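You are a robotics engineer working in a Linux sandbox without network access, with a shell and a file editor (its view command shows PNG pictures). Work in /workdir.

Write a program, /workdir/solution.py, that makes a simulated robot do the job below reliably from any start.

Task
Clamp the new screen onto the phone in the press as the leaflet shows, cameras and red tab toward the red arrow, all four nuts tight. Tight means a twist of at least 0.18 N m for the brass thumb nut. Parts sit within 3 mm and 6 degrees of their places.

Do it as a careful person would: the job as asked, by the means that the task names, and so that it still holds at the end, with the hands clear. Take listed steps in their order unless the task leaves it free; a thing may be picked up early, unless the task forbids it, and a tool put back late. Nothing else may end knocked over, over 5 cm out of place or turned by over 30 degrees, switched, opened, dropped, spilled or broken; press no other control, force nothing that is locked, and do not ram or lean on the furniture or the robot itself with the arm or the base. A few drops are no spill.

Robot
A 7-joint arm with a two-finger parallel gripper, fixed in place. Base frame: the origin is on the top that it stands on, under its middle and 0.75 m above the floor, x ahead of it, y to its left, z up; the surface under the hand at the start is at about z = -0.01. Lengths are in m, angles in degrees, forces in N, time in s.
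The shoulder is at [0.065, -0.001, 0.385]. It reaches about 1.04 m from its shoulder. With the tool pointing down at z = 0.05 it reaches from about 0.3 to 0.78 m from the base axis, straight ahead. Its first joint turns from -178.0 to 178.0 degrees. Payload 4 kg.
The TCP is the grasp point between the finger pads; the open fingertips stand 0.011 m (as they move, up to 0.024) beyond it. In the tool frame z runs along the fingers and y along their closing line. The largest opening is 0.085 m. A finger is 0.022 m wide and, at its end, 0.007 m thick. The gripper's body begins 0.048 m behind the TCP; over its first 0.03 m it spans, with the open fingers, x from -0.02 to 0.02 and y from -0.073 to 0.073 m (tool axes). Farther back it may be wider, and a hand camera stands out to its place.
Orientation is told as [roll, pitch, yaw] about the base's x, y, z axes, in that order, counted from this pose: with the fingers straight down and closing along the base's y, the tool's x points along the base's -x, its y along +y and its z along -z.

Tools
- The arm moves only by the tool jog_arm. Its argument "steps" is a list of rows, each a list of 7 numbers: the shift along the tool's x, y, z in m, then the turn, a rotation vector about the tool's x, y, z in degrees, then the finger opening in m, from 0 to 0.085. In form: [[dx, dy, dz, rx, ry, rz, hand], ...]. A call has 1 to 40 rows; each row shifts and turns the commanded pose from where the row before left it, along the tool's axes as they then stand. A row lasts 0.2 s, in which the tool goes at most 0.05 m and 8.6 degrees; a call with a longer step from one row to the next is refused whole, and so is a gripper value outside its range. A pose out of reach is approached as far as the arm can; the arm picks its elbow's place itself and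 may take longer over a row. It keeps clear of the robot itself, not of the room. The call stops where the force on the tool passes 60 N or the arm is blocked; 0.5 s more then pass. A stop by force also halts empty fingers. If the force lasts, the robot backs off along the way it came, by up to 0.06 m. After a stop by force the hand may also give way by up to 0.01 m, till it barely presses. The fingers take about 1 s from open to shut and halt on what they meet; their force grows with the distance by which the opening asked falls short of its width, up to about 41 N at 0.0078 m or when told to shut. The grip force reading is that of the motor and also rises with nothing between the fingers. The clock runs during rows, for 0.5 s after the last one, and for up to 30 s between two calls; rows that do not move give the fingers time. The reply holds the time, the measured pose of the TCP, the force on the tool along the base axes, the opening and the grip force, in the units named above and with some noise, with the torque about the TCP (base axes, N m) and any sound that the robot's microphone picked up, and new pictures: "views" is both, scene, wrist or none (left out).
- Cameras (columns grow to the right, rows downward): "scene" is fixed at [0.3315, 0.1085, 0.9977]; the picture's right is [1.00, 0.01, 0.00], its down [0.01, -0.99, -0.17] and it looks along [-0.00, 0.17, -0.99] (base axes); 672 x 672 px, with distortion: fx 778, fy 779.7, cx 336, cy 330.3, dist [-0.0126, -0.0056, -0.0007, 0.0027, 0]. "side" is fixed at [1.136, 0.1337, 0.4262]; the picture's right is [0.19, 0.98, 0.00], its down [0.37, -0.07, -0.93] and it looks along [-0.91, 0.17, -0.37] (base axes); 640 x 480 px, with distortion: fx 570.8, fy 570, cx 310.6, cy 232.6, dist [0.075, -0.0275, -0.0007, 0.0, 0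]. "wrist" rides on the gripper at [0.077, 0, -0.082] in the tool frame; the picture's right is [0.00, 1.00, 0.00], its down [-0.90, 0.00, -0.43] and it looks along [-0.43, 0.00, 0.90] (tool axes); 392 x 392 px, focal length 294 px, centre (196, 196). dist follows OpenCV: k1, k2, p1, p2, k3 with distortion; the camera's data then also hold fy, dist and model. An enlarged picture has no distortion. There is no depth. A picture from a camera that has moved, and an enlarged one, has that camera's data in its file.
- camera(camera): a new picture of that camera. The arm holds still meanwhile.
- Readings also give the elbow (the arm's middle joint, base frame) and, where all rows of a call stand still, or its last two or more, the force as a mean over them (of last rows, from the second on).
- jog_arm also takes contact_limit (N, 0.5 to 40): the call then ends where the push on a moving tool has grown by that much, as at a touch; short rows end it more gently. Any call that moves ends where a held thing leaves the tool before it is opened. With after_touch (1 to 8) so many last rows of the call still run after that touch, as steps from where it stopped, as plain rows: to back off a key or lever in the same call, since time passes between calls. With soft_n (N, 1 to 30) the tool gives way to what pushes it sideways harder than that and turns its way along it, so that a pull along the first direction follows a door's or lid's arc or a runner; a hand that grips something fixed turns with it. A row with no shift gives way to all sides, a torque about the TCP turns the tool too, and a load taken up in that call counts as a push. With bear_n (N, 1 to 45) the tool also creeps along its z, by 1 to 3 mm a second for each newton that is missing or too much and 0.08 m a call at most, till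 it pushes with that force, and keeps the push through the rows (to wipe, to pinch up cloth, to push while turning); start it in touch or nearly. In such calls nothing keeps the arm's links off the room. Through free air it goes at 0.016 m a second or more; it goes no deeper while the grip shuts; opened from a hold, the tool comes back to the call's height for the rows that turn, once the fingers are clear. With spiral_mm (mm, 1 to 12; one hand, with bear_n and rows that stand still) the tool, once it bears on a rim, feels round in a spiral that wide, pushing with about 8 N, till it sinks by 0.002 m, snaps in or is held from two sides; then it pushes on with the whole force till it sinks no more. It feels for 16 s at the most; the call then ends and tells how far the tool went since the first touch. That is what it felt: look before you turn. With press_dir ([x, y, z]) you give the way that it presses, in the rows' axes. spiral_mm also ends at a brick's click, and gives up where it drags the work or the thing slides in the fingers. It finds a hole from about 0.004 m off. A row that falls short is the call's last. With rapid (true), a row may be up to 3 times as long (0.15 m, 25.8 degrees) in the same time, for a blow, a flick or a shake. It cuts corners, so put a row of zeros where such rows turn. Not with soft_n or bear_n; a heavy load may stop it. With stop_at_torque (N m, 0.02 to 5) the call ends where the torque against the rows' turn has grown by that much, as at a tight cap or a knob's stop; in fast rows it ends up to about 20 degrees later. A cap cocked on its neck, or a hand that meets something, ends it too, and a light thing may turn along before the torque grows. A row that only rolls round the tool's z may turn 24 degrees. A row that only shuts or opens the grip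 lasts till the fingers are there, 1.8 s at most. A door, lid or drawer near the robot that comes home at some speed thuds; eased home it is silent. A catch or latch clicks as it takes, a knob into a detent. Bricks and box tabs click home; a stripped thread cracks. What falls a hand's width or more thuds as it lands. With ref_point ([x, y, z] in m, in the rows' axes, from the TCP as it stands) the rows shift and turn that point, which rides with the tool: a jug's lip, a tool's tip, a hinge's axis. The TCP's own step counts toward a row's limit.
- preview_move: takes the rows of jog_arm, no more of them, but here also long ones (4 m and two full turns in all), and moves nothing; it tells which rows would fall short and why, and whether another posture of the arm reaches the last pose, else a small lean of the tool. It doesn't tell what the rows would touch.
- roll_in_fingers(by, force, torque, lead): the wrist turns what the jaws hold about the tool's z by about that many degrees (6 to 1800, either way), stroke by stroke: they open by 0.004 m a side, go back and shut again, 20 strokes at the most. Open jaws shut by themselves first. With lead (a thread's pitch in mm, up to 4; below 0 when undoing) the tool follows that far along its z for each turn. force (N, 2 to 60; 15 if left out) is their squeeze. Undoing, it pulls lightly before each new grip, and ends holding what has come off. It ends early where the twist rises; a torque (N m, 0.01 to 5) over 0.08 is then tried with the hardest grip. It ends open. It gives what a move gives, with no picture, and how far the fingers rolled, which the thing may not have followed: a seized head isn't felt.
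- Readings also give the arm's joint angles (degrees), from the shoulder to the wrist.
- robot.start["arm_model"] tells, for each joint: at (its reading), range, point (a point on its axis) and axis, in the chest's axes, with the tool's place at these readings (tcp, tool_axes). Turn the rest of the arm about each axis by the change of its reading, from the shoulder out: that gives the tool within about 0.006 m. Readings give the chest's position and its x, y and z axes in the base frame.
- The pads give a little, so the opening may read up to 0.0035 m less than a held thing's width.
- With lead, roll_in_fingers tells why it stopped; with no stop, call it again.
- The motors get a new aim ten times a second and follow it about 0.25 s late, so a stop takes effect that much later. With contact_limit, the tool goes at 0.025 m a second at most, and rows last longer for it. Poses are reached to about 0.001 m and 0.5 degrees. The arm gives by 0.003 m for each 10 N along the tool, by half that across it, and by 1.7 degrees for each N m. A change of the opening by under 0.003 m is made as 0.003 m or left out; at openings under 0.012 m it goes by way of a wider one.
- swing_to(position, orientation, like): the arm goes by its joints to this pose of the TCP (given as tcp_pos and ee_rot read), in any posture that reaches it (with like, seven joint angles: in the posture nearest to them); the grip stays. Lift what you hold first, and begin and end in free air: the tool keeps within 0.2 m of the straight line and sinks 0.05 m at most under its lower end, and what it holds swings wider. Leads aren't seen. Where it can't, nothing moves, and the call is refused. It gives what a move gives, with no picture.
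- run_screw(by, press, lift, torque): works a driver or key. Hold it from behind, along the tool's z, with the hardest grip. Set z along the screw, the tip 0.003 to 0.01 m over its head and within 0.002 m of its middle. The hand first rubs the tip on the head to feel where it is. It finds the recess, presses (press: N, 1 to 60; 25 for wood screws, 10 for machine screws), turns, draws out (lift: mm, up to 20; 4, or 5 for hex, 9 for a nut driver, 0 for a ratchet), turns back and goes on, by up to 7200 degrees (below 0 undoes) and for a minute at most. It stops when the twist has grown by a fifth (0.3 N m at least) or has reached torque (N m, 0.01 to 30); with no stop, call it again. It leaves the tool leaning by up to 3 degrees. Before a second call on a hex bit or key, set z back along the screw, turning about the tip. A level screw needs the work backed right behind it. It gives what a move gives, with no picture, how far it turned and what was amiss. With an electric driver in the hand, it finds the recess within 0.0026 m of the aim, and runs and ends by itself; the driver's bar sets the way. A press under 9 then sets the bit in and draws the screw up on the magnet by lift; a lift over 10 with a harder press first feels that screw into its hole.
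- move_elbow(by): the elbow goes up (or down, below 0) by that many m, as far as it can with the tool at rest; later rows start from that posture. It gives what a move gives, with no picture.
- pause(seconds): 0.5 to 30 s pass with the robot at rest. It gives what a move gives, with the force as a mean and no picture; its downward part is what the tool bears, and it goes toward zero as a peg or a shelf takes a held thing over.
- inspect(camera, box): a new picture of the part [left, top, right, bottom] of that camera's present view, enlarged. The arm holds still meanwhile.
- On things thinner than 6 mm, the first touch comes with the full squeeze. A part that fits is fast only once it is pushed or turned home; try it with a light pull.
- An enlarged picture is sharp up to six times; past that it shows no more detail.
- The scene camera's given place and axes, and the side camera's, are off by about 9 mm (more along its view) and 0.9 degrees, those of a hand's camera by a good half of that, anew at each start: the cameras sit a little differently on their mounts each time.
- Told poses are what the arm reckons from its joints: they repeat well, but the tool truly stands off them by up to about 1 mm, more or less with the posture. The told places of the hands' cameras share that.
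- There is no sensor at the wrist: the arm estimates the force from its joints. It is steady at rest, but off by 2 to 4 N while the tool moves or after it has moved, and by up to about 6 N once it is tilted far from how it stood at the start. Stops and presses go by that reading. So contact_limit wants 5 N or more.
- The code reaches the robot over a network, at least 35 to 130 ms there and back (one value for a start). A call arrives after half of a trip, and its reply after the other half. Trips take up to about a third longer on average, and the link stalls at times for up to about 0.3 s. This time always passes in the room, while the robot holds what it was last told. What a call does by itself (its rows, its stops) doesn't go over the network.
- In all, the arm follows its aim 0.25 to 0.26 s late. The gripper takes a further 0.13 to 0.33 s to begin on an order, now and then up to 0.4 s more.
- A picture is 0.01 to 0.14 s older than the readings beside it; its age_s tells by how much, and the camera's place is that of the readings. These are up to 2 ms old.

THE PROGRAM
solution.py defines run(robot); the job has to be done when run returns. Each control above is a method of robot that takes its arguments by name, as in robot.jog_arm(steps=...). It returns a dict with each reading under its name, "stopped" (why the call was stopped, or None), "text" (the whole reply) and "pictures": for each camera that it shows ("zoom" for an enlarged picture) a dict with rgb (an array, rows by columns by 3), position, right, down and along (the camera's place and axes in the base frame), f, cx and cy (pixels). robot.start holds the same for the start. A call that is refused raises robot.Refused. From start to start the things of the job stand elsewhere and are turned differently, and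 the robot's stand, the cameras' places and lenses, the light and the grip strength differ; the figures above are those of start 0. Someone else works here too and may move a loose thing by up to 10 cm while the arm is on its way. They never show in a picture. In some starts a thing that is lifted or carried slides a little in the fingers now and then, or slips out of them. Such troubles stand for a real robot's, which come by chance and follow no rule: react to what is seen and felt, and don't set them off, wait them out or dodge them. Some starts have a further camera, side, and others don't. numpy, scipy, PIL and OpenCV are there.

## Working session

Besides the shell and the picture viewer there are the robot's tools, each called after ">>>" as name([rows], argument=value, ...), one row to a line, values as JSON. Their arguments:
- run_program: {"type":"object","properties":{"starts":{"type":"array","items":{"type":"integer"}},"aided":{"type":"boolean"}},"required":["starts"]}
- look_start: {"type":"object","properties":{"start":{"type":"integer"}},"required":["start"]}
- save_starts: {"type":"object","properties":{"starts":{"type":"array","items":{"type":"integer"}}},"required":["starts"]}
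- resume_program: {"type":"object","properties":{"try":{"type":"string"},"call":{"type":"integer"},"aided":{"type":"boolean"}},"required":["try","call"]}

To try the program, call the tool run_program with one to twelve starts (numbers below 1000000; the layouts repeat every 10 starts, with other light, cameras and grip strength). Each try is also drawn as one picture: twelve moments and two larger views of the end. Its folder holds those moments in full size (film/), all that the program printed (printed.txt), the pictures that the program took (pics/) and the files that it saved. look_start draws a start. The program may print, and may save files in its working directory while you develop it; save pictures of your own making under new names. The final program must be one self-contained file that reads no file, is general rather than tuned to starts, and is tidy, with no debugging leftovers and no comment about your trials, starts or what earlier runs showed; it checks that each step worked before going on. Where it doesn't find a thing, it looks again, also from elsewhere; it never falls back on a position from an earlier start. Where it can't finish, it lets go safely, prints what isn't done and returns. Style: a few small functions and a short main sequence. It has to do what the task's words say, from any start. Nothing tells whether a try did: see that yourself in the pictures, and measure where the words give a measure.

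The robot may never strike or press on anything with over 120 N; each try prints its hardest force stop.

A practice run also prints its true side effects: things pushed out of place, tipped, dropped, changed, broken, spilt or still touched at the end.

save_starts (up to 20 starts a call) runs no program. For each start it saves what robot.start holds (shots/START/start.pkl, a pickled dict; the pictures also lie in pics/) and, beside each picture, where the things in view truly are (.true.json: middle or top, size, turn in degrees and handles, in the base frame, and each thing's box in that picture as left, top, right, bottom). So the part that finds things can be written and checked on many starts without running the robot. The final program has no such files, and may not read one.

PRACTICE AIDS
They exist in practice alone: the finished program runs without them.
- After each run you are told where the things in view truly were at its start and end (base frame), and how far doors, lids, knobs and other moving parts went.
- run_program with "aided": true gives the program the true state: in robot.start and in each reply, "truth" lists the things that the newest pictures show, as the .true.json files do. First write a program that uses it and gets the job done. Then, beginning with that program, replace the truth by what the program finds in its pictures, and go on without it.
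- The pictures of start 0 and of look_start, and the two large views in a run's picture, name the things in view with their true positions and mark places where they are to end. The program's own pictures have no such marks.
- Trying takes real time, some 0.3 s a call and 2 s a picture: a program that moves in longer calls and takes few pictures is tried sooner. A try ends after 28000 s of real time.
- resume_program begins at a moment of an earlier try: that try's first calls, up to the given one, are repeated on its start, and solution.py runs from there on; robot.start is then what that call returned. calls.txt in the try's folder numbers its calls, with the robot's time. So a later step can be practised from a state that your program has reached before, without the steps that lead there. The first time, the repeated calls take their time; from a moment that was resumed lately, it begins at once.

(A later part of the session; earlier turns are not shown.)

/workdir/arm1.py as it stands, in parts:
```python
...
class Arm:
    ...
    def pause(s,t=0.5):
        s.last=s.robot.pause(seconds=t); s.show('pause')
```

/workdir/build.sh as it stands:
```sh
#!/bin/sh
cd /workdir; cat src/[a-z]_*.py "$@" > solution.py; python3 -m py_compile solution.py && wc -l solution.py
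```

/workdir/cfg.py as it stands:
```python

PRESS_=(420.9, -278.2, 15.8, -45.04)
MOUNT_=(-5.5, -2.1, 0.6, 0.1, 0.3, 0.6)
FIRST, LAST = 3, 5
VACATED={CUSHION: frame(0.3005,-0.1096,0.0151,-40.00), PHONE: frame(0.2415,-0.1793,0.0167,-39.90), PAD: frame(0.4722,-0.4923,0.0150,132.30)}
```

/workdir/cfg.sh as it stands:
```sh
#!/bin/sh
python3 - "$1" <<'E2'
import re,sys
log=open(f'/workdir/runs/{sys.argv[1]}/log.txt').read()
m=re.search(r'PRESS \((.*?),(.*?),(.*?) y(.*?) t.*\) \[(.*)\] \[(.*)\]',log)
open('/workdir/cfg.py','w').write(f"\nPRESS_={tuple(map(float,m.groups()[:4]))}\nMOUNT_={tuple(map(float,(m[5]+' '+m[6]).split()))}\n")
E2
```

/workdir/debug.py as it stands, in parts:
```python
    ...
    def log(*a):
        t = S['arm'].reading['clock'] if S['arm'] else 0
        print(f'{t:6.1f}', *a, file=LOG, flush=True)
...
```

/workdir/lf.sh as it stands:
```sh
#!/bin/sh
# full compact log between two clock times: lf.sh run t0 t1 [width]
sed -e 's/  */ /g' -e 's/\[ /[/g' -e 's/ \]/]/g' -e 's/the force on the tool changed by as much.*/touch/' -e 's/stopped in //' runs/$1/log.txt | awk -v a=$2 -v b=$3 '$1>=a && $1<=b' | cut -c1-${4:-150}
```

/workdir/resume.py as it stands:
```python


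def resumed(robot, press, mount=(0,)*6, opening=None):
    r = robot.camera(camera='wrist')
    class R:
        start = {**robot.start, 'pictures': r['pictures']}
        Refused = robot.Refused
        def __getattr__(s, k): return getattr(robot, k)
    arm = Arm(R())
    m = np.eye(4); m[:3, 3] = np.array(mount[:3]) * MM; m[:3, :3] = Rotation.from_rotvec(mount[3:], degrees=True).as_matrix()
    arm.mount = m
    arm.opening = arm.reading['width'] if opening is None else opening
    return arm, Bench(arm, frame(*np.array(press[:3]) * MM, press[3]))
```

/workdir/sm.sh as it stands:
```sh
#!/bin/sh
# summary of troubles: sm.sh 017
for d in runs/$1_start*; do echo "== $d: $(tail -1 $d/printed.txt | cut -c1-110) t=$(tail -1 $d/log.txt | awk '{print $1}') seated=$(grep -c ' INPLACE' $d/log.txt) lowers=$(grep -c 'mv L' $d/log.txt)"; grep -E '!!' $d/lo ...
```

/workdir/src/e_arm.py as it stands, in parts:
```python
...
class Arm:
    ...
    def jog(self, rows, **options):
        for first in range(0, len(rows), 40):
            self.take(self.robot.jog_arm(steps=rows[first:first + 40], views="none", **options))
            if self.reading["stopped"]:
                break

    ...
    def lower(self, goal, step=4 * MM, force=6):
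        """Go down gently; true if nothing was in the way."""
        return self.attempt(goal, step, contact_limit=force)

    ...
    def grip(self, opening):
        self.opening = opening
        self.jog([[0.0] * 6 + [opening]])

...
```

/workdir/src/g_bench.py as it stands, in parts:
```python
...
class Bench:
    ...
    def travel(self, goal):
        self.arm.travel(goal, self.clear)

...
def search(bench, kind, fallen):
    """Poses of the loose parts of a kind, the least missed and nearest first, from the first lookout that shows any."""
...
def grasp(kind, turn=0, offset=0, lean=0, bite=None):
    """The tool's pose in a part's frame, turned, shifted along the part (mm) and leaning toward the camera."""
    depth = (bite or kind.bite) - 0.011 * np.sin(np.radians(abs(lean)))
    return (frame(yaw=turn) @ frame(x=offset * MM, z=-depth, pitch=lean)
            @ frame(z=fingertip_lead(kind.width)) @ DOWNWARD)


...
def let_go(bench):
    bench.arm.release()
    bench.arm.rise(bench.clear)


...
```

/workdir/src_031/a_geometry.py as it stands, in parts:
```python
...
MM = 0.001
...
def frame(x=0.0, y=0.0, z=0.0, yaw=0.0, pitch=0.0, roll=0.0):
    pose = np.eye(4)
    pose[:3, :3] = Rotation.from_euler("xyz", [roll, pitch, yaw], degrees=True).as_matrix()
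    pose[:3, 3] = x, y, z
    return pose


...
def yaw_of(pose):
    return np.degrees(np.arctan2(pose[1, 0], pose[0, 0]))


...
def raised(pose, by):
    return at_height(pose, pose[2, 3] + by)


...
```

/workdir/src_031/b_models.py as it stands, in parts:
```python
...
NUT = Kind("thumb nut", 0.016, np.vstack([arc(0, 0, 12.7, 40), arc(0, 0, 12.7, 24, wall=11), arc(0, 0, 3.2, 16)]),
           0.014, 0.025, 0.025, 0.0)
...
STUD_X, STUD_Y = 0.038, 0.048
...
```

>>> run_program(starts=[50,51,52,53,54,55,56,57,58,59])

```text
start 50: the program ran to its end; ended at 1445 s after 441 calls; force stops 0; side effects: none; picture: runs/041_start50/film.png
truly, at the start (base frame, m): black rubber cushion middle [0.134, 0.414, 0.003], turned -1.0 degrees; screenless phone middle [0.132, 0.322, 0.004], turned -1.0 degrees; new screen middle [0.13, 0.234, 0.002], turned -1.0 degrees; orange silicone pad middle [0.58, 0.198, 0.003], turned 9.0 degrees; pressure plate middle [0.566, 0.285, 0.005], turned 9.0 degrees; red clamp bar middle [0.553, 0.364, 0.005], turned 9.0 degrees; red clamp bar middle [0.545, 0.418, 0.005], turned 9.0 degrees; brass thumb nut middle [0.263, 0.461, -0.002], turned 42.0 degrees; brass thumb nut middle [0.419, 0.463, -0.002], turned -123.0 degrees; brass thumb nut middle [0.359, 0.181, -0.002], turned -174.0 degrees; brass thumb nut middle [0.318, 0.24, -0.002], turned -26.0 degrees; grey phone mat middle [0.132, 0.324, -0.005], turned -1.0 degrees; screen press leaflet middle [0.327, 0.619, 0.123], turned 2.0 degrees
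truly, at the end (base frame, m): black rubber cushion middle [0.345, 0.35, 0.008], turned 0.0 degrees; screenless phone middle [0.345, 0.35, 0.013], turned 0.0 degrees; new screen middle [0.345, 0.35, 0.018], turned 0.0 degrees; orange silicone pad middle [0.345, 0.35, 0.023], turned 0.0 degrees; pressure plate middle [0.344, 0.35, 0.031], turned 0.0 degrees; red clamp bar middle [0.382, 0.35, 0.041], turned 90.0 degrees; red clamp bar middle [0.306, 0.35, 0.041], turned 90.0 degrees; brass thumb nut middle [0.307, 0.398, 0.054], turned -54.0 degrees; brass thumb nut middle [0.383, 0.398, 0.054], turned -135.0 degrees; brass thumb nut middle [0.307, 0.302, 0.054], turned -19.0 degrees; brass thumb nut middle [0.383, 0.302, 0.054], turned 158.0 degrees; screen press leaflet middle [0.327, 0.619, 0.123], turned 2.0 degrees; grey press parts mat middle [0.563, 0.301, -0.005], turned 9.0 degrees; grey phone mat middle [0.132, 0.324, -0.005], turned -1.0 degrees; return label middle [0.75, 0.434, 0.043], turned 0.0 degrees; wall charger middle [0.747, 0.342, 0.001], turned 0.0 degrees
truly, parts that move: teal mailer left inner wall turns from 90 (shut) to 0 (open) degrees: 0 at the start, 0 to 0 on the way, 0 at the end
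The screen is clamped and all four nuts are tight.

start 51: the program ran to its end; ended at 1445 s after 433 calls; force stops 0; side effects: none; picture: runs/041_start51/film.png
truly, at the start (base frame, m): black rubber cushion middle [0.317, -0.09, 0.013], turned -39.0 degrees; screenless phone middle [0.259, -0.161, 0.014], turned -39.0 degrees; new screen middle [0.203, -0.229, 0.012], turned -39.0 degrees; orange silicone pad middle [0.48, -0.536, 0.013], turned -40.0 degrees; pressure plate middle [0.537, -0.469, 0.015], turned -40.0 degrees; red clamp bar middle [0.588, -0.408, 0.015], turned -40.0 degrees; red clamp bar middle [0.623, -0.366, 0.015], turned -40.0 degrees; brass thumb nut middle [0.33, -0.382, 0.008], turned 164.0 degrees; brass thumb nut middle [0.262, -0.35, 0.008], turned 159.0 degrees; brass thumb nut middle [0.462, -0.156, 0.008], turned 95.0 degrees; brass thumb nut middle [0.544, -0.241, 0.008], turned 113.0 degrees
truly, at the end (base frame, m): black rubber cushion middle [0.421, -0.279, 0.018], turned -45.0 degrees; screenless phone middle [0.421, -0.279, 0.024], turned -45.0 degrees; new screen middle [0.421, -0.279, 0.028], turned -45.0 degrees; orange silicone pad middle [0.42, -0.279, 0.033], turned -45.0 degrees; pressure plate middle [0.421, -0.279, 0.041], turned -45.0 degrees; red clamp bar middle [0.448, -0.307, 0.051], turned 45.0 degrees; red clamp bar middle [0.394, -0.252, 0.051], turned 45.0 degrees; brass thumb nut middle [0.36, -0.286, 0.064], turned -35.0 degrees; brass thumb nut middle [0.414, -0.34, 0.064], turned -29.0 degrees; brass thumb nut middle [0.428, -0.219, 0.064], turned -47.0 degrees; brass thumb nut middle [0.482, -0.272, 0.064], turned 11.0 degrees; screen press leaflet middle [0.607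, -0.099, 0.133], turned -41.0 degrees; grey press parts mat middle [0.547, -0.457, 0.005], turned -40.0 degrees; grey phone mat middle [0.26, -0.16, 0.005], turned -39.0 degrees; return label middle [0.767, -0.506, 0.053], turned -45.0 degrees; wall charger middle [0.699, -0.569, 0.011], turned -45.0 degrees
truly, parts that move: teal mailer left inner wall turns from 90 (shut) to 0 (open) degrees: 0 at the start, 0 to 0 on the way, 0 at the end
The screen is clamped and all four nuts are tight.

start 52: the program ran to its end; ended at 1429 s after 427 calls; force stops 0; side effects: none; picture: runs/041_start52/film.png
truly, at the start (base frame, m): black rubber cushion middle [0.158, 0.39, 0.003], turned 1.0 degrees; screenless phone middle [0.159, 0.298, 0.004], turned 1.0 degrees; new screen middle [0.161, 0.21, 0.002], turned 1.0 degrees; orange silicone pad middle [0.582, 0.208, 0.003], turned 9.0 degrees; pressure plate middle [0.568, 0.295, 0.005], turned 9.0 degrees; red clamp bar middle [0.556, 0.374, 0.005], turned 9.0 degrees; red clamp bar middle [0.548, 0.427, 0.005], turned 9.0 degrees; brass thumb nut middle [0.172, 0.506, -0.002], turned 42.0 degrees; brass thumb nut middle [0.304, 0.225, -0.002], turned -69.0 degrees; brass thumb nut middle [0.436, 0.253, -0.002], turned 76.0 degrees; brass thumb nut middle [0.356, 0.205, -0.002], turned -60.0 degrees; screen press leaflet middle [0.433, 0.589, 0.123], turned 0.0 degrees; grey press parts mat middle [0.566, 0.311, -0.005], turned 9.0 degrees; grey phone mat middle [0.159, 0.3, -0.005], turned 1.0 degrees; return label middle [0.75, 0.434, 0.043], turned 0.0 degrees
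truly, at the end (base frame, m): black rubber cushion middle [0.345, 0.35, 0.008], turned 0.0 degrees; screenless phone middle [0.345, 0.35, 0.014], turned 0.0 degrees; new screen middle [0.345, 0.35, 0.018], turned 0.0 degrees; orange silicone pad middle [0.344, 0.35, 0.023], turned 0.0 degrees; pressure plate middle [0.345, 0.35, 0.031], turned 0.0 degrees; red clamp bar middle [0.382, 0.351, 0.041], turned 90.0 degrees; red clamp bar middle [0.306, 0.35, 0.041], turned 90.0 degrees; brass thumb nut middle [0.307, 0.302, 0.054], turned -60.0 degrees; brass thumb nut middle [0.383, 0.398, 0.054], turned -169.0 degrees; brass thumb nut middle [0.383, 0.302, 0.054], turned -102.0 degrees; brass thumb nut middle [0.307, 0.398, 0.054], turned -120.0 degrees; screen press leaflet middle [0.433, 0.589, 0.123], turned 0.0 degrees; grey phone mat middle [0.159, 0.3, -0.005], turned 1.0 degrees; grey press parts mat middle [0.566, 0.311, -0.005], turned 9.0 degrees; return label middle [0.75, 0.434, 0.043], turned 0.0 degrees; wall charger middle [0.747, 0.342, 0.001], turned 0.0 degrees
The screen is clamped and all four nuts are tight.

start 53: the program ran to its end; ended at 1436 s after 412 calls; force stops 0; side effects: none; picture: runs/041_start53/film.png
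truly, at the start (base frame, m): black rubber cushion middle [0.301, -0.111, 0.013], turned -40.0 degrees; screenless phone middle [0.242, -0.181, 0.014], turned -40.0 degrees; new screen middle [0.185, -0.248, 0.012], turned -40.0 degrees; orange silicone pad middle [0.473, -0.494, 0.013], turned -48.0 degrees; pressure plate middle [0.538, -0.434, 0.015], turned -48.0 degrees; red clamp bar middle [0.597, -0.38, 0.015], turned -48.0 degrees; red clamp bar middle [0.637, -0.344, 0.015], turned -48.0 degrees; brass thumb nut middle [0.286, -0.311, 0.008], turned 119.0 degrees; brass thumb nut middle [0.534, -0.218, 0.008], turned -75.0 degrees; brass thumb nut middle [0.354, -0.374, 0.008], turned 108.0 degrees; brass thumb nut middle [0.267, -0.382, 0.008], turned -99.0 degrees; grey press parts mat middle [0.549, -0.423, 0.005], turned -48.0 degrees; grey phone mat middle [0.243, -0.179, 0.005], turned -40.0 degrees; screen press leaflet middle [0.578, -0.066, 0.133], turned -43.0 degrees
truly, at the end (base frame, m): black rubber cushion middle [0.421, -0.279, 0.018], turned -45.0 degrees; screenless phone middle [0.421, -0.279, 0.024], turned -45.0 degrees; new screen middle [0.421, -0.279, 0.028], turned -45.0 degrees; orange silicone pad middle [0.42, -0.279, 0.033], turned -45.0 degrees; pressure plate middle [0.421, -0.28, 0.041], turned -45.0 degrees; red clamp bar middle [0.448, -0.305, 0.051], turned 45.0 degrees; red clamp bar middle [0.394, -0.252, 0.051], turned 46.0 degrees; brass thumb nut middle [0.36, -0.286, 0.064], turned -74.0 degrees; brass thumb nut middle [0.482, -0.272, 0.064], turned -171.0 degrees; brass thumb nut middle [0.428, -0.218, 0.064], turned -43.0 degrees; brass thumb nut middle [0.414, -0.34, 0.064], turned 75.0 degrees; grey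 press parts mat middle [0.549, -0.423, 0.005], turned -48.0 degrees; screen press leaflet middle [0.578, -0.066, 0.133], turned -43.0 degrees; grey phone mat middle [0.243, -0.179, 0.005], turned -40.0 degrees; return label middle [0.767, -0.506, 0.053], turned -45.0 degrees; wall charger middle [0.699, -0.569, 0.011], turned -45.0 degrees
The screen is clamped and all four nuts are tight.

start 54: the program ran to its end; ended at 1575 s after 410 calls; force stops 0; side effects: none; picture: runs/041_start54/film.png
truly, at the start (base frame, m): black rubber cushion middle [0.158, 0.389, 0.003], turned 2.0 degrees; screenless phone middle [0.161, 0.297, 0.004], turned 2.0 degrees; new screen middle [0.165, 0.209, 0.002], turned 2.0 degrees; orange silicone pad middle [0.536, 0.217, 0.003], turned -17.0 degrees; pressure plate middle [0.562, 0.301, 0.005], turned -17.0 degrees; red clamp bar middle [0.585, 0.377, 0.005], turned -17.0 degrees; red clamp bar middle [0.601, 0.429, 0.005], turned -17.0 degrees; brass thumb nut middle [0.391, 0.193, -0.002], turned 78.0 degrees; brass thumb nut middle [0.383, 0.474, -0.002], turned -124.0 degrees; brass thumb nut middle [0.222, 0.475, -0.002], turned -60.0 degrees; brass thumb nut middle [0.285, 0.174, -0.002], turned -36.0 degrees; grey press parts mat middle [0.566, 0.316, -0.005], turned -17.0 degrees; screen press leaflet middle [0.386, 0.62, 0.123], turned -2.0 degrees; return label middle [0.75, 0.434, 0.043], turned 0.0 degrees; grey phone mat middle [0.161, 0.299, -0.005], turned 2.0 degrees; wall charger middle [0.747, 0.342, 0.001], turned 0.0 degrees
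truly, at the end (base frame, m): black rubber cushion middle [0.345, 0.35, 0.008], turned 0.0 degrees; screenless phone middle [0.345, 0.35, 0.014], turned 0.0 degrees; new screen middle [0.345, 0.35, 0.019], turned 0.0 degrees; orange silicone pad middle [0.345, 0.35, 0.023], turned 0.0 degrees; pressure plate middle [0.345, 0.35, 0.031], turned 0.0 degrees; red clamp bar middle [0.383, 0.351, 0.041], turned 90.0 degrees; red clamp bar middle [0.308, 0.349, 0.041], turned 90.0 degrees; brass thumb nut middle [0.307, 0.302, 0.054], turned -41.0 degrees; brass thumb nut middle [0.383, 0.398, 0.054], turned -67.0 degrees; brass thumb nut middle [0.307, 0.398, 0.054], turned 22.0 degrees; brass thumb nut middle [0.383, 0.302, 0.054], turned 100.0 degrees; screen press leaflet middle [0.386, 0.62, 0.123], turned -2.0 degrees; grey phone mat middle [0.161, 0.299, -0.005], turned 2.0 degrees; grey press parts mat middle [0.566, 0.316, -0.005], turned -17.0 degrees; return label middle [0.75, 0.434, 0.043], turned 0.0 degrees; wall charger middle [0.747, 0.342, 0.001], turned 0.0 degrees
The screen is clamped and all four nuts are tight.

start 55: the program ran to its end; ended at 1422 s after 408 calls; force stops 0; side effects: none; picture: runs/041_start55/film.png
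truly, at the start (base frame, m): black rubber cushion middle [0.307, -0.118, 0.013], turned -43.0 degrees; screenless phone middle [0.244, -0.185, 0.014], turned -43.0 degrees; new screen middle [0.183, -0.249, 0.012], turned -43.0 degrees; orange silicone pad middle [0.479, -0.504, 0.013], turned -38.0 degrees; pressure plate middle [0.532, -0.434, 0.015], turned -38.0 degrees; red clamp bar middle [0.581, -0.371, 0.015], turned -38.0 degrees; red clamp bar middle [0.614, -0.328, 0.015], turned -38.0 degrees; brass thumb nut middle [0.414, -0.107, 0.008], turned -4.0 degrees; brass thumb nut middle [0.313, -0.364, 0.008], turned -16.0 degrees; brass thumb nut middle [0.364, -0.423, 0.008], turned -12.0 degrees; brass thumb nut middle [0.234, -0.363, 0.008], turned 137.0 degrees; grey press parts mat middle [0.542, -0.422, 0.005], turned -38.0 degrees; grey phone mat middle [0.245, -0.183, 0.005], turned -43.0 degrees; screen press leaflet middle [0.623, -0.11, 0.133], turned -45.0 degrees
truly, at the end (base frame, m): black rubber cushion middle [0.421, -0.279, 0.018], turned -45.0 degrees; screenless phone middle [0.421, -0.279, 0.023], turned -45.0 degrees; new screen middle [0.421, -0.279, 0.028], turned -45.0 degrees; orange silicone pad middle [0.42, -0.279, 0.033], turned -45.0 degrees; pressure plate middle [0.421, -0.28, 0.041], turned -45.0 degrees; red clamp bar middle [0.448, -0.306, 0.051], turned 45.0 degrees; red clamp bar middle [0.395, -0.253, 0.051], turned 45.0 degrees; brass thumb nut middle [0.414, -0.34, 0.064], turned 170.0 degrees; brass thumb nut middle [0.481, -0.272, 0.064], turned -128.0 degrees; brass thumb nut middle [0.428, -0.219, 0.064], turned 163.0 degrees; brass thumb nut middle [0.36, -0.286, 0.064], turned -47.0 degrees; grey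 press parts mat middle [0.542, -0.422, 0.005], turned -38.0 degrees; screen press leaflet middle [0.623, -0.11, 0.133], turned -45.0 degrees; grey phone mat middle [0.245, -0.183, 0.005], turned -43.0 degrees; return label middle [0.766, -0.506, 0.053], turned -45.0 degrees; wall charger middle [0.699, -0.569, 0.011], turned -45.0 degrees
The screen is clamped and all four nuts are tight.

start 56: the program ran to its end; ended at 1423 s after 399 calls; force stops 0; side effects: none; picture: runs/041_start56/film.png
truly, at the start (base frame, m): black rubber cushion middle [0.12, 0.431, 0.003], turned 9.0 degrees; screenless phone middle [0.134, 0.34, 0.004], turned 9.0 degrees; new screen middle [0.147, 0.253, 0.002], turned 9.0 degrees; orange silicone pad middle [0.566, 0.229, 0.003], turned 8.0 degrees; pressure plate middle [0.554, 0.317, 0.005], turned 8.0 degrees; red clamp bar middle [0.543, 0.396, 0.005], turned 8.0 degrees; red clamp bar middle [0.535, 0.449, 0.005], turned 8.0 degrees; brass thumb nut middle [0.301, 0.151, -0.002], turned 125.0 degrees; brass thumb nut middle [0.411, 0.457, -0.002], turned -74.0 degrees; brass thumb nut middle [0.326, 0.222, -0.002], turned -63.0 degrees; brass thumb nut middle [0.419, 0.199, -0.002], turned 46.0 degrees; grey press parts mat middle [0.552, 0.332, -0.005], turned 8.0 degrees; sleeved phone middle [0.748, 0.228, -0.001], turned 90.0 degrees; wall charger middle [0.747, 0.342, 0.001], turned 0.0 degrees; return label middle [0.75, 0.434, 0.043], turned 0.0 degrees; steel label block middle [0.75, 0.451, 0.016], turned 0.0 degrees
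truly, at the end (base frame, m): black rubber cushion middle [0.345, 0.351, 0.008], turned 0.0 degrees; screenless phone middle [0.345, 0.351, 0.014], turned 0.0 degrees; new screen middle [0.345, 0.35, 0.018], turned 0.0 degrees; orange silicone pad middle [0.344, 0.35, 0.023], turned 0.0 degrees; pressure plate middle [0.345, 0.35, 0.031], turned 0.0 degrees; red clamp bar middle [0.383, 0.351, 0.041], turned 89.0 degrees; red clamp bar middle [0.308, 0.351, 0.041], turned 90.0 degrees; brass thumb nut middle [0.307, 0.302, 0.054], turned -54.0 degrees; brass thumb nut middle [0.383, 0.302, 0.054], turned 104.0 degrees; brass thumb nut middle [0.307, 0.398, 0.054], turned -118.0 degrees; brass thumb nut middle [0.383, 0.398, 0.054], turned 39.0 degrees; screen press leaflet middle [0.332, 0.615, 0.123], turned -2.0 degrees; grey press parts mat middle [0.552, 0.332, -0.005], turned 8.0 degrees; grey phone mat middle [0.133, 0.342, -0.005], turned 9.0 degrees; return label middle [0.75, 0.434, 0.043], turned 0.0 degrees; wall charger middle [0.747, 0.342, 0.001], turned 0.0 degrees
The screen is clamped and all four nuts are tight.

start 57: the program ran to its end; ended at 1447 s after 478 calls; force stops 0; side effects: none; picture: runs/041_start57/film.png
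truly, at the start (base frame, m): black rubber cushion middle [0.151, 0.435, 0.003], turned -19.0 degrees; screenless phone middle [0.122, 0.348, 0.004], turned -19.0 degrees; new screen middle [0.094, 0.264, 0.002], turned -19.0 degrees; orange silicone pad middle [0.533, 0.204, 0.003], turned -5.0 degrees; pressure plate middle [0.541, 0.292, 0.005], turned -5.0 degrees; red clamp bar middle [0.548, 0.371, 0.005], turned -5.0 degrees; red clamp bar middle [0.553, 0.425, 0.005], turned -5.0 degrees; brass thumb nut middle [0.406, 0.22, -0.002], turned -88.0 degrees; brass thumb nut middle [0.288, 0.233, -0.002], turned 153.0 degrees; brass thumb nut middle [0.412, 0.15, -0.002], turned -64.0 degrees; brass thumb nut middle [0.349, 0.148, -0.002], turned 5.0 degrees; sleeved phone middle [0.748, 0.228, -0.001], turned 90.0 degrees
truly, at the end (base frame, m): black rubber cushion middle [0.345, 0.35, 0.008], turned 0.0 degrees; screenless phone middle [0.345, 0.35, 0.014], turned 0.0 degrees; new screen middle [0.345, 0.35, 0.018], turned 0.0 degrees; orange silicone pad middle [0.345, 0.35, 0.023], turned 0.0 degrees; pressure plate middle [0.345, 0.35, 0.031], turned 0.0 degrees; red clamp bar middle [0.384, 0.351, 0.041], turned 90.0 degrees; red clamp bar middle [0.307, 0.349, 0.041], turned 90.0 degrees; brass thumb nut middle [0.307, 0.398, 0.054], turned -145.0 degrees; brass thumb nut middle [0.383, 0.398, 0.054], turned 55.0 degrees; brass thumb nut middle [0.383, 0.302, 0.054], turned 106.0 degrees; brass thumb nut middle [0.307, 0.302, 0.054], turned 172.0 degrees; grey press parts mat middle [0.542, 0.308, -0.005], turned -5.0 degrees; screen press leaflet middle [0.347, 0.619, 0.123], turned -1.0 degrees; grey phone mat middle [0.123, 0.35, -0.005],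 turned -19.0 degrees; return label middle [0.75, 0.434, 0.043], turned 0.0 degrees; wall charger middle [0.747, 0.342, 0.001], turned 0.0 degrees
The screen is clamped and all four nuts are tight.

start 58: the program ran to its end; ended at 1774 s after 462 calls; force stops 0; side effects: none; picture: runs/041_start58/film.png
truly, at the start (base frame, m): black rubber cushion middle [0.277, -0.107, 0.013], turned -48.0 degrees; screenless phone middle [0.209, -0.169, 0.014], turned -48.0 degrees; new screen middle [0.144, -0.228, 0.012], turned -48.0 degrees; orange silicone pad middle [0.465, -0.519, 0.013], turned -41.0 degrees; pressure plate middle [0.523, -0.453, 0.015], turned -41.0 degrees; red clamp bar middle [0.576, -0.393, 0.015], turned -41.0 degrees; red clamp bar middle [0.611, -0.352, 0.015], turned -41.0 degrees; brass thumb nut middle [0.281, -0.308, 0.008], turned -128.0 degrees; brass thumb nut middle [0.423, -0.121, 0.008], turned 112.0 degrees; brass thumb nut middle [0.485, -0.202, 0.008], turned 64.0 degrees; brass thumb nut middle [0.34, -0.383, 0.008], turned -3.0 degrees; screen press leaflet middle [0.578, -0.062, 0.133], turned -46.0 degrees; grey press parts mat middle [0.533, -0.441, 0.005], turned -41.0 degrees
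truly, at the end (base frame, m): black rubber cushion middle [0.421, -0.279, 0.018], turned -45.0 degrees; screenless phone middle [0.421, -0.279, 0.024], turned -45.0 degrees; new screen middle [0.421, -0.28, 0.028], turned -45.0 degrees; orange silicone pad middle [0.421, -0.279, 0.033], turned -45.0 degrees; pressure plate middle [0.421, -0.279, 0.041], turned -45.0 degrees; red clamp bar middle [0.447, -0.307, 0.051], turned -135.0 degrees; red clamp bar middle [0.395, -0.253, 0.051], turned 45.0 degrees; brass thumb nut middle [0.36, -0.286, 0.064], turned 42.0 degrees; brass thumb nut middle [0.428, -0.218, 0.064], turned -27.0 degrees; brass thumb nut middle [0.482, -0.272, 0.064], turned -55.0 degrees; brass thumb nut middle [0.414, -0.34, 0.064], turned 178.0 degrees; grey press parts mat middle [0.533, -0.441, 0.005], turned -41.0 degrees; screen press leaflet middle [0.578, -0.062, 0.133], turned -46.0 degrees; grey phone mat middle [0.211, -0.167, 0.005], turned -48.0 degrees; return label middle [0.767, -0.506, 0.053], turned -45.0 degrees; wall charger middle [0.699, -0.569, 0.011], turned -45.0 degrees
truly, parts that move: curing button slides from 0 (shut) to 2 (open) mm: -0 at the start, -0 to -0 on the way, -0 at the end; teal mailer left inner wall turns from 90 (shut) to 0 (open) degrees: 0 at the start, 0 to 0 on the way, 0 at the end
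The screen is clamped and all four nuts are tight.

start 59: the program ran to its end; ended at 1355 s after 404 calls; force stops 0; side effects: none; picture: runs/041_start59/film.png
truly, at the start (base frame, m): black rubber cushion middle [0.319, -0.068, 0.013], turned -32.0 degrees; screenless phone middle [0.27, -0.146, 0.014], turned -32.0 degrees; new screen middle [0.224, -0.221, 0.012], turned -32.0 degrees; orange silicone pad middle [0.439, -0.5, 0.013], turned -60.0 degrees; pressure plate middle [0.515, -0.457, 0.015], turned -60.0 degrees; red clamp bar middle [0.584, -0.417, 0.015], turned -60.0 degrees; red clamp bar middle [0.631, -0.39, 0.015], turned -60.0 degrees; brass thumb nut middle [0.473, -0.184, 0.008], turned 97.0 degrees; brass thumb nut middle [0.305, -0.314, 0.008], turned 154.0 degrees; brass thumb nut middle [0.354, -0.34, 0.008], turned 27.0 degrees; brass thumb nut middle [0.33, -0.411, 0.008], turned -62.0 degrees; grey phone mat middle [0.271, -0.144, 0.005], turned -32.0 degrees; grey press parts mat middle [0.529, -0.449, 0.005], turned -60.0 degrees; screen press leaflet middle [0.642, -0.131, 0.133], turned -47.0 degrees
truly, at the end (base frame, m): black rubber cushion middle [0.421, -0.279, 0.018], turned -45.0 degrees; screenless phone middle [0.421, -0.279, 0.024], turned -45.0 degrees; new screen middle [0.42, -0.279, 0.028], turned -45.0 degrees; orange silicone pad middle [0.421, -0.279, 0.033], turned -45.0 degrees; pressure plate middle [0.421, -0.28, 0.041], turned -45.0 degrees; red clamp bar middle [0.447, -0.306, 0.051], turned 45.0 degrees; red clamp bar middle [0.394, -0.253, 0.051], turned 45.0 degrees; brass thumb nut middle [0.414, -0.34, 0.064], turned -128.0 degrees; brass thumb nut middle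 [0.428, -0.219, 0.064], turned -17.0 degrees; brass thumb nut middle [0.481, -0.272, 0.064], turned 5.0 degrees; brass thumb nut middle [0.36, -0.286, 0.064], turned 103.0 degrees; screen press leaflet middle [0.642, -0.131, 0.133], turned -47.0 degrees; grey press parts mat middle [0.529, -0.449, 0.005], turned -60.0 degrees; grey phone mat middle [0.271, -0.144, 0.005], turned -32.0 degrees; return label middle [0.766, -0.506, 0.053], turned -45.0 degrees; wall charger middle [0.699, -0.569, 0.011], turned -45.0 degrees
The screen is clamped and all four nuts are tight.
```

```bash
cd /workdir; cp -r src src_041; ./sm.sh 041 14; grep -h " roll " runs/041_start5*/log.txt | sed -e 's/.*) [0-9.]* [A-Za-z0-9]* [0-9.]* //' | sed -e 's/[0-9.]\+/N/g' | sort | uniq -c | sort -rn | cut -c1-200
```

```text
== runs/041_start50: The screen is clamped and all four nuts are tight. t=1445.0 seated=15 lowers=50
 127.0 !! ASIDE
 127.0 !! the new screen could not be taken by its middle
 664.8 !! the thumb nut is not where it was seen
== runs/041_start51: The screen is clamped and all four nuts are tight. t=1444.3 seated=15 lowers=49
 174.4 !! stopped in row 4: the held thing left the tool; the commanded pose is now the measured one
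 646.5 !! stopped in row 5: the held thing left the tool; the commanded pose is now the measured one
== runs/041_start52: The screen is clamped and all four nuts are tight. t=1428.4 seated=15 lowers=48
== runs/041_start53: The screen is clamped and all four nuts are tight. t=1435.3 seated=15 lowers=48
== runs/041_start54: The screen is clamped and all four nuts are tight. t=1574.6 seated=15 lowers=47
== runs/041_start55: The screen is clamped and all four nuts are tight. t=1421.4 seated=15 lowers=48
 68.4 !! the black cushion has shifted in the fingers
== runs/041_start56: The screen is clamped and all four nuts are tight. t=1422.5 seated=15 lowers=48
== runs/041_start57: The screen is clamped and all four nuts are tight. t=1447.2 seated=15 lowers=55
 124.9 !! ASIDE
 124.9 !! the new screen could not be taken by its middle
== runs/041_start58: The screen is clamped and all four nuts are tight. t=1774.2 seated=15 lowers=57
== runs/041_start59: The screen is clamped and all four nuts are tight. t=1354.9 seated=15 lowers=47
    135 None
    112 the twist at the wrist rose to the torque asked for
```

```bash
cd /workdir && python3 - <<'E'
import re,glob
for r in sorted(glob.glob('runs/041_*')):
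    L=open(r+'/log.txt').read().splitlines();out=[];cur=[]
    for l in L:
        m=re.search(r' roll \(.*?\) ([\d.-]+) \S+ ([\d.]+) (.*)',l)
        if m: cur.append(f"{float(m[1]):.0f}{'T' if 'torque' in m[3] else ''}")
        if 'TURNED' in l: out.append('+'.join(cur));cur=[]
    t=out[4:]
    print(r[-2:],' | '.join(' '.join(f'{x:>4}' for x in t[i:i+4]) for i in range(0,len(t),4)))
E
./lf.sh 041_start55 58 80 150 | grep -v -E "mv \(.*True" | head -20; ./lf.sh 041_start50 650 705 150 | grep -E "FOUND|fit|!!|PICKED" | cut -c1-120| tail -14
```

```text
50 462T 557T 194T 121T |  22T  21T  42T  12T |  22T  45T   1T  45T
51 457T 518T 211T 163T |  11T  12T  300  46T |  11T  21T 220T   2T
52 461T 494T 171T 157T |  11T   1T  27T  11T |  11T   2T  45T   1T
53 456T 529T 262T 107T |  12T  12T  22T  21T | 250T  21T 269T  300
54 417T 375T  700 231T |  300   1T 438T   2T |   1T 195T 258T  300
55 456T 544T 161T 131T |  12T  45T  70T  51T |  12T 180T  22T 212T
56 493T 494T 171T 149T |  38T  300  70T  51T |  38T   1T  39T   2T
57 462T 510T 170T 127T |  11T  22T  20T  29T |  12T  45T  45T   1T
58 482T 493T 233T 136T |  300 283T  300  41T |  300  300  300  300 | 113T 238T  300  300 |  48T  300 129T  300
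59 450T 510T 163T 177T |  12T  21T   1T   2T |  18T  31T   1T  11T
 58.8 grip 0 0.0579 26.2
 58.8 PICKED black cushion (307.6,-117.3,15.5 y-43.60 t0.20) hold [-0.3 -0. 7.5] [0. 0. 0.]
 63.0 fit 12 (421.4,-278.9,61.7 y-45.16 t0.04) d [-0.4 0.4 -0.1] [0. 0. -0.1] share 0.83
 63.0 HOLD [-0.7 -0.4 7.6] [0. -0. 0.1] at (421.4,-278.9,61.7 y-45.16 t0.04)
 68.4 mv L (421.2,-279.7,27.2 y-45.03 t0.04) False [-0.5 -0.1 -8.5] [0. -0. 0.1] [-49 55 -18 103 35 26 -38] [-1.8 1.3 0.6] 0.0579 row 12: touch
 68.4 fit 13 (421.2,-278.9,28.4 y-45.18 t0.20) d [0.6 0.1 0.3] [0. 0.2 -0.] share 0.63
 68.4 !! measure_hold the black cushion has shifted in the fingers
 68.4 !! insert the black cushion has shifted in the fingers
 68.4 fit 14 (421.2,-279.0,28.4 y-45.16 t0.15) d [0.2 0.4 0.2] [0. 0.1 -0.1] share 0.64
 68.4 !! measure_hold the black cushion has shifted in the fingers
 68.4 !! carry_in the black cushion has shifted in the fingers
 72.1 mv L (421.1,-279.6,0.1 y-45.05 t0.03) False [-0.2 -0. -35.6] [0. -0. 0.] [-49 55 -18 103 35 26 -38] [-1.3 1. -0.3] 0.0579 row 2: touch
 73.3 grip 0.0679 0.0675 0.0
 75.9 fit 15 (421.2,-279.0,21.6 y-45.00 t0.00) d [0.2 0.1 0.4] [-0. 0. 0.1] share 0.89
 75.9 INPLACE black cushion [0.2 0.1 0.4] [0. 0. 0.1]
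 78.6 fit 16 (243.4,-183.8,17.0 y-42.70 t0.00) d [-0.7 -0.5 -0.1] [0. 0. 2.4] share 0.72
 78.6 fit 17 (243.4,-183.8,17.0 y-42.73 t0.00) d [-0.8 0.6 -0.1] [0. 0. -0.6] share 0.73
 78.6 fit 18 (243.4,-183.8,17.0 y-42.70 t0.00) d [-0.9 -0.1 -0.2] [0. 0. -3.6] share 0.73
 78.6 fit 19 (243.5,-183.8,17.0 y-42.75 t0.00) d [0.7 1.6 -0.1] [0. -0. -174.7] share 0.73
 78.6 fit 20 (243.4,-183.8,16.9 y-42.69 t0.00) d [-1. -0.7 -0.2] [0. 0. -6.6] share 0.73
 664.8 fit 165 (322.3,243.9,17.5 y-29.66 t13.49) d [1.3 5.9 11.] [-13.4 -1.8 0.2] share 0.14
 664.8 !! pick_up the thumb nut is not where it was seen
 664.8 !! carry_in the thumb nut is not where it was seen
 668.1 !! NOT IN PLACE thumb nut False
 670.2 fit 167 (359.1,180.9,6.2 y-0.03 t0.00) d [-0.4 0.1 -0.3] [0. -0. 0.] share 0.84
 670.2 fit 168 (259.2,163.3,6.4 y-0.03 t0.00) d [-1.2 -0.7 -0.2] [0. 0. -0.] share 0.74
 670.2 fit 169 (358.4,180.0,6.3 y-0.03 t0.00) d [-0.7 -0.9 0.1] [0. 0. 0.] share 0.97
 670.2 fit 170 (258.3,162.6,6.4 y-0.03 t0.00) d [-0.9 -0.7 0.1] [0. 0. 0.] share 0.97
 670.2 FOUND thumb nut (358.4,180.0,6.3 y-0.03 t0.00) (258.3,162.6,6.4 y-0.03 t0.00)
 674.1 fit 171 (359.2,180.4,6.6 y-0.03 t0.00) d [0.8 0.5 0.1] [0. 0. 0.] share 1.00
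 679.1 PICKED thumb nut (359.2,180.3,5.8 y0.10 t0.22) hold [-0. -0. 10.1] [0. 0. 0.]
 682.3 fit 172 (306.3,301.1,94.2 y0.10 t0.22) d [0.3 -0.8 0.7] [0. 0. -0.] share 0.91
 685.0 fit 173 (307.1,301.3,68.6 y-0.00 t0.22) d [-0.2 0. -0.] [0. -0. -0.] share 0.95
 688.6 fit 174 (306.9,301.6,69.0 y-0.03 t0.00) d [0.4 0. 0.] [-0. -0. 0.] share 0.97
```

```bash
cd /workdir && ./cfg.sh 041_start58 && tail -3 runs/041_start58/calls.txt && cat > tq.py <<'E'


def run(robot):
    arm, bench = resumed(robot, PRESS_, MOUNT_)
    for side in (1, -1):
        for x in (side * STUD_X, -side * STUD_X):
            nut = bench.press @ frame(x, side * STUD_Y, 0.041 + NUT.thickness)
            arm.opening = 0.037
            way = raised(grasp(NUT), 2 * MM)
            bench.travel(raised(nut @ way, 0.02))
            arm.lower(nut @ way)
            arm.grip(0)
            arm.jog([[0.0] * 7] * 3)
            t0 = arm.reading['ft_torque'][2]; y0 = yaw_of(arm.pose); out = []
            for k in range(8):
                arm.jog([[0, 0, 0, 0, 0, 0.4, 0]] + [[0.0] * 7] * 3)
                t = arm.reading['ft_torque'][2] - t0
                out.append((round(yaw_of(arm.pose) - y0, 1), round(t, 2)))
                if abs(t) > 0.26: break
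            print(arm.reading['width'], arm.reading['gripper_force'], [(float(a), float(b)) for a, b in out])
            arm.aim = arm.pose
            let_go(bench)
E
./build.sh resume.py cfg.py tq.py
cat > t46.py <<'E'
import re,glob,collections,numpy as np
H=collections.defaultdict(list);W=collections.defaultdict(list);Z=collections.defaultdict(list);S=collections.defaultdict(list);V=collections.defaultdict(list)
for r in sorted(glob.glob('runs/029_*')+glob.glob('runs/041_*')+glob.glob('runs/031_*')):
    L=open(r+'/log.txt').read().splitlines();kind=None;last=None;fits=[]
    for l in L:
        m=re.match(r' *([\d.]+) +fit \d+ \((.*?),(.*?),(.*?) .*share ([\d.]+)',l)
        if m: last=float(m[5]);fits.append((m[1],np.array([float(m[i]) for i in (2,3,4)]),last))
        m=re.search(r'FOUND (.*?) \((.*?),(.*?),(.*?) ',l)
        if m:
            p=np.array([float(m[i]) for i in (2,3,4)]);c=[s for t,q,s in fits if np.linalg.norm(q-p)<5]
            if len(c)>1 and '031' not in r: W[m[1]].append((max(c[:-1]),r[-2:]));Z[m[1]].append((c[-1],r[-2:]))
            fits=[]
        m=re.search(r'PICKED (.*?) \(',l)
        if m:
            kind=m[1];fits=[]
            if '031' not in r: V[kind].append((last,r[-2:]))
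        if (' HOLD ' in l or '!! measure_hold' in l and 'shifted' in l): H[kind].append((last,r[-2:]))
        m=re.search(r' INPLACE (.*?) \[',l)
        if m: S[m[1]].append((last,r[-2:]));fits=[]
for name,D in (('wide',W),('zoom',Z),('hover',V),('held',H),('seated',S)):
    print(name)
    for k,v in D.items(): print('  ',k,len(v),'median',np.median([a for a,_ in v]),sorted(v)[:5])
E
python3 t46.py
```

```text
460 1774.3 s inspect
461 1774.3 s inspect
462 1774.4 s inspect
1117 solution.py
wide
   phone 14 median 0.865 [(0.72, '50'), (0.73, '55'), (0.74, '36'), (0.74, '38'), (0.78, '51')]
   black cushion 12 median 0.91 [(0.8, '38'), (0.84, '36'), (0.87, '56'), (0.88, '51'), (0.88, '55')]
   clamp bar 28 median 0.88 [(0.71, '55'), (0.72, '38'), (0.74, '36'), (0.75, '38'), (0.78, '50')]
   new screen 12 median 0.98 [(0.92, '50'), (0.94, '55'), (0.94, '58'), (0.96, '50'), (0.96, '53')]
   orange pad 10 median 1.0 [(0.99, '52'), (1.0, '50'), (1.0, '51'), (1.0, '53'), (1.0, '54')]
   pressure plate 11 median 1.0 [(0.84, '51'), (1.0, '50'), (1.0, '51'), (1.0, '52'), (1.0, '53')]
   thumb nut 42 median 0.87 [(0.71, '50'), (0.71, '51'), (0.74, '50'), (0.74, '55'), (0.76, '55')]
zoom
   phone 14 median 1.0 [(0.32, '39'), (0.35, '38'), (0.73, '36'), (0.84, '35'), (1.0, '50')]
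   black cushion 12 median 0.98 [(0.79, '38'), (0.86, '36'), (0.93, '57'), (0.96, '50'), (0.98, '51')]
   clamp bar 28 median 0.91 [(0.72, '38'), (0.74, '36'), (0.78, '38'), (0.79, '38'), (0.81, '38')]
   new screen 12 median 0.905 [(0.8, '53'), (0.8, '58'), (0.84, '55'), (0.87, '54'), (0.89, '52')]
   orange pad 10 median 1.0 [(1.0, '50'), (1.0, '51'), (1.0, '52'), (1.0, '53'), (1.0, '54')]
   pressure plate 11 median 1.0 [(1.0, '50'), (1.0, '51'), (1.0, '51'), (1.0, '52'), (1.0, '53')]
   thumb nut 42 median 0.99 [(0.91, '51'), (0.91, '52'), (0.93, '55'), (0.93, '57'), (0.94, '50')]
hover
   black cushion 20 median 0.98 [(0.93, '39'), (0.93, '59'), (0.94, '36'), (0.95, '38'), (0.96, '51')]
   phone 20 median 1.0 [(1.0, '30'), (1.0, '31'), (1.0, '32'), (1.0, '33'), (1.0, '34')]
   new screen 24 median 0.97 [(0.89, '57'), (0.92, '37'), (0.94, '37'), (0.94, '50'), (0.95, '59')]
   orange pad 20 median 0.99 [(0.99, '31'), (0.99, '33'), (0.99, '35'), (0.99, '50'), (0.99, '51')]
   pressure plate 21 median 0.99 [(0.98, '32'), (0.98, '38'), (0.98, '51'), (0.98, '56'), (0.98, '57')]
   clamp bar 44 median 0.89 [(0.83, '38'), (0.83, '51'), (0.86, '31'), (0.86, '33'), (0.86, '38')]
   thumb nut 81 median 1.0 [(0.88, '31'), (0.88, '51'), (0.94, '39'), (0.95, '36'), (0.95, '55')]
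held
   black cushion 59 median 0.81 [(0.63, '55'), (0.64, '55'), (0.68, '38'), (0.71, '36'), (0.74, '40')]
   phone 56 median 1.0 [(1.0, '30'), (1.0, '30'), (1.0, '31'), (1.0, '31'), (1.0, '32')]
   new screen 54 median 0.87 [(0.71, '57'), (0.75, '38'), (0.77, '40'), (0.8, '36'), (0.8, '55')]
   orange pad 98 median 0.95 [(0.77, '43'), (0.79, '43'), (0.81, '38'), (0.81, '59'), (0.82, '33')]
   pressure plate 42 median 0.945 [(0.82, '44'), (0.86, '52'), (0.87, '39'), (0.87, '50'), (0.87, '58')]
   clamp bar 113 median 0.88 [(0.74, '50'), (0.78, '39'), (0.78, '50'), (0.79, '32'), (0.79, '32')]
   thumb nut 162 median 0.88 [(0.76, '31'), (0.76, '31'), (0.76, '52'), (0.78, '31'), (0.78, '34')]
seated
   black cushion 25 median 0.93 [(0.89, '55'), (0.91, '34'), (0.91, '40'), (0.91, '44'), (0.92, '41')]
   phone 25 median 1.0 [(1.0, '30'), (1.0, '31'), (1.0, '32'), (1.0, '33'), (1.0, '34')]
   new screen 25 median 0.94 [(0.83, '57'), (0.88, '37'), (0.88, '43'), (0.89, '56'), (0.9, '53')]
   orange pad 21 median 0.95 [(0.91, '34'), (0.91, '44'), (0.91, '51'), (0.91, '55'), (0.92, '59')]
   pressure plate 21 median 0.93 [(0.87, '51'), (0.88, '35'), (0.88, '53'), (0.89, '33'), (0.9, '37')]
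   clamp bar 41 median 0.88 [(0.83, '56'), (0.84, '31'), (0.84, '56'), (0.85, '37'), (0.85, '52')]
   thumb nut 160 median 0.99 [(0.94, '34'), (0.94, '55'), (0.95, '31'), (0.95, '55'), (0.96, '35')]
```

>>> resume_program(try="041_start58", call=462)

```text
start 58: the program ran to its end; ended at 1852 s after 61 calls; force stops 0; side effects: none; picture: runs/042_start58/film.png
truly, at the start (base frame, m): black rubber cushion middle [0.277, -0.107, 0.013], turned -48.0 degrees; screenless phone middle [0.209, -0.169, 0.014], turned -48.0 degrees; new screen middle [0.144, -0.228, 0.012], turned -48.0 degrees; orange silicone pad middle [0.465, -0.519, 0.013], turned -41.0 degrees; pressure plate middle [0.523, -0.453, 0.015], turned -41.0 degrees; red clamp bar middle [0.576, -0.393, 0.015], turned -41.0 degrees; red clamp bar middle [0.611, -0.352, 0.015], turned -41.0 degrees; brass thumb nut middle [0.281, -0.308, 0.008], turned -128.0 degrees; brass thumb nut middle [0.423, -0.121, 0.008], turned 112.0 degrees; brass thumb nut middle [0.485, -0.202, 0.008], turned 64.0 degrees; brass thumb nut middle [0.34, -0.383, 0.008], turned -3.0 degrees; screen press leaflet middle [0.578, -0.062, 0.133], turned -46.0 degrees; grey press parts mat middle [0.533, -0.441, 0.005], turned -41.0 degrees
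truly, at the end (base frame, m): black rubber cushion middle [0.421, -0.279, 0.018], turned -45.0 degrees; screenless phone middle [0.421, -0.279, 0.024], turned -45.0 degrees; new screen middle [0.421, -0.28, 0.028], turned -45.0 degrees; orange silicone pad middle [0.421, -0.279, 0.033], turned -45.0 degrees; pressure plate middle [0.421, -0.279, 0.041], turned -45.0 degrees; red clamp bar middle [0.447, -0.307, 0.051], turned -135.0 degrees; red clamp bar middle [0.395, -0.253, 0.051], turned 45.0 degrees; brass thumb nut middle [0.36, -0.286, 0.064], turned 42.0 degrees; brass thumb nut middle [0.428, -0.218, 0.064], turned -26.0 degrees; brass thumb nut middle [0.482, -0.272, 0.064], turned -55.0 degrees; brass thumb nut middle [0.414, -0.34, 0.064], turned 178.0 degrees; grey press parts mat middle [0.533, -0.441, 0.005], turned -41.0 degrees; grey phone mat middle [0.211, -0.167, 0.005], turned -48.0 degrees; screen press leaflet middle [0.578, -0.062, 0.133], turned -46.0 degrees; wall charger middle [0.699, -0.569, 0.011], turned -45.0 degrees; sleeved phone middle [0.619, -0.651, 0.009], turned 45.0 degrees
truly, parts that move: curing button slides from 0 (shut) to 2 (open) mm: -0 at the start, -0 to -0 on the way, -0 at the end; teal mailer left inner wall turns from 90 (shut) to 0 (open) degrees: 0 at the start, 0 to 0 on the way, 0 at the end
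0.0256 19.8 [(0.0, 0.0), (-0.2, 0.18), (-0.3, 0.22), (-1.0, 0.09), (-1.4, 0.15), (-1.8, 0.14), (-2.3, 0.1), (-2.6, 0.14)]
0.0239 19.7 [(-0.2, -0.06), (-0.7, -0.03), (-1.0, -0.03), (-1.5, 0.09), (-1.7, 0.04), (-2.2, -0.01), (-2.7, 0.05), (-2.8, -0.05)]
0.026 19.8 [(-0.3, 0.03), (-0.7, 0.01), (-1.0, 0.04), (-1.3, 0.09), (-1.6, 0.09), (-2.1, 0.1), (-2.4, 0.06), (-2.8, 0.02)]
0.026 19.2 [(-0.4, 0.03), (-0.8, 0.11), (-1.2, 0.03), (-1.6, 0.15), (-2.1, 0.05), (-2.5, 0.11), (-3.0, 0.18), (-3.0, 0.11)]
```

```bash
cd /workdir && cat > tq.py <<'E'


def run(robot):
    arm, bench = resumed(robot, PRESS_, MOUNT_)
    def tz(): return np.mean([robot.pause(seconds=0.5)['ft_torque'][2] for _ in range(6)])
    for side in (1, -1):
        for x in (side * STUD_X, -side * STUD_X):
            nut = bench.press @ frame(x, side * STUD_Y, 0.041 + NUT.thickness)
            arm.opening = 0.037
            way = raised(grasp(NUT), 2 * MM)
            bench.travel(raised(nut @ way, 0.02))
            arm.lower(nut @ way)
            arm.grip(0)
            t0 = tz(); y0 = yaw_of(arm.pose); out = []
            for k in range(12):
                arm.jog([[0, 0, 0, 0, 0, 2.5, 0]])
                t = tz() - t0
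                out.append(f'{t:.2f}')
                if abs(t) > 0.26: break
            print(arm.reading['width'], arm.reading['gripper_force'], round(yaw_of(arm.pose) - y0), *out)
            arm.aim = arm.pose
            let_go(bench)
E
./build.sh resume.py cfg.py tq.py
```

```text
1117 solution.py
```

>>> resume_program(try="041_start58", call=462)

```text
start 58: the program ran to its end; ended at 2107 s after 322 calls; force stops 0; side effects: none; picture: runs/043_start58/film.png
truly, at the start (base frame, m): black rubber cushion middle [0.277, -0.107, 0.013], turned -48.0 degrees; screenless phone middle [0.209, -0.169, 0.014], turned -48.0 degrees; new screen middle [0.144, -0.228, 0.012], turned -48.0 degrees; orange silicone pad middle [0.465, -0.519, 0.013], turned -41.0 degrees; pressure plate middle [0.523, -0.453, 0.015], turned -41.0 degrees; red clamp bar middle [0.576, -0.393, 0.015], turned -41.0 degrees; red clamp bar middle [0.611, -0.352, 0.015], turned -41.0 degrees; brass thumb nut middle [0.281, -0.308, 0.008], turned -128.0 degrees; brass thumb nut middle [0.423, -0.121, 0.008], turned 112.0 degrees; brass thumb nut middle [0.485, -0.202, 0.008], turned 64.0 degrees; brass thumb nut middle [0.34, -0.383, 0.008], turned -3.0 degrees; screen press leaflet middle [0.578, -0.062, 0.133], turned -46.0 degrees; grey press parts mat middle [0.533, -0.441, 0.005], turned -41.0 degrees
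truly, at the end (base frame, m): black rubber cushion middle [0.421, -0.279, 0.018], turned -45.0 degrees; screenless phone middle [0.421, -0.279, 0.024], turned -45.0 degrees; new screen middle [0.421, -0.28, 0.028], turned -45.0 degrees; orange silicone pad middle [0.421, -0.279, 0.033], turned -45.0 degrees; pressure plate middle [0.421, -0.279, 0.041], turned -45.0 degrees; red clamp bar middle [0.447, -0.307, 0.051], turned -135.0 degrees; red clamp bar middle [0.395, -0.253, 0.051], turned 45.0 degrees; brass thumb nut middle [0.36, -0.286, 0.064], turned 42.0 degrees; brass thumb nut middle [0.428, -0.218, 0.064], turned -27.0 degrees; brass thumb nut middle [0.482, -0.272, 0.064], turned -53.0 degrees; brass thumb nut middle [0.414, -0.34, 0.064], turned 178.0 degrees; grey press parts mat middle [0.533, -0.441, 0.005], turned -41.0 degrees; grey phone mat middle [0.211, -0.167, 0.005], turned -48.0 degrees; screen press leaflet middle [0.578, -0.062, 0.133], turned -46.0 degrees; wall charger middle [0.699, -0.569, 0.011], turned -45.0 degrees; sleeved phone middle [0.619, -0.651, 0.009], turned 45.0 degrees
0.0239 19.5 -30 0.07 0.16 0.10 0.07 0.00 0.03 -0.04 -0.01 -0.02 -0.03 -0.03 -0.04
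0.0244 20.3 -7 0.04 0.16 0.34
0.0248 19.8 -30 0.04 0.04 0.12 -0.03 -0.04 -0.02 -0.13 -0.10 0.05 0.12 0.26 0.32
0.0248 19.7 -29 -0.06 -0.10 -0.16 -0.07 -0.22 -0.21 -0.18 -0.20 -0.03 -0.02 0.06 0.00
```

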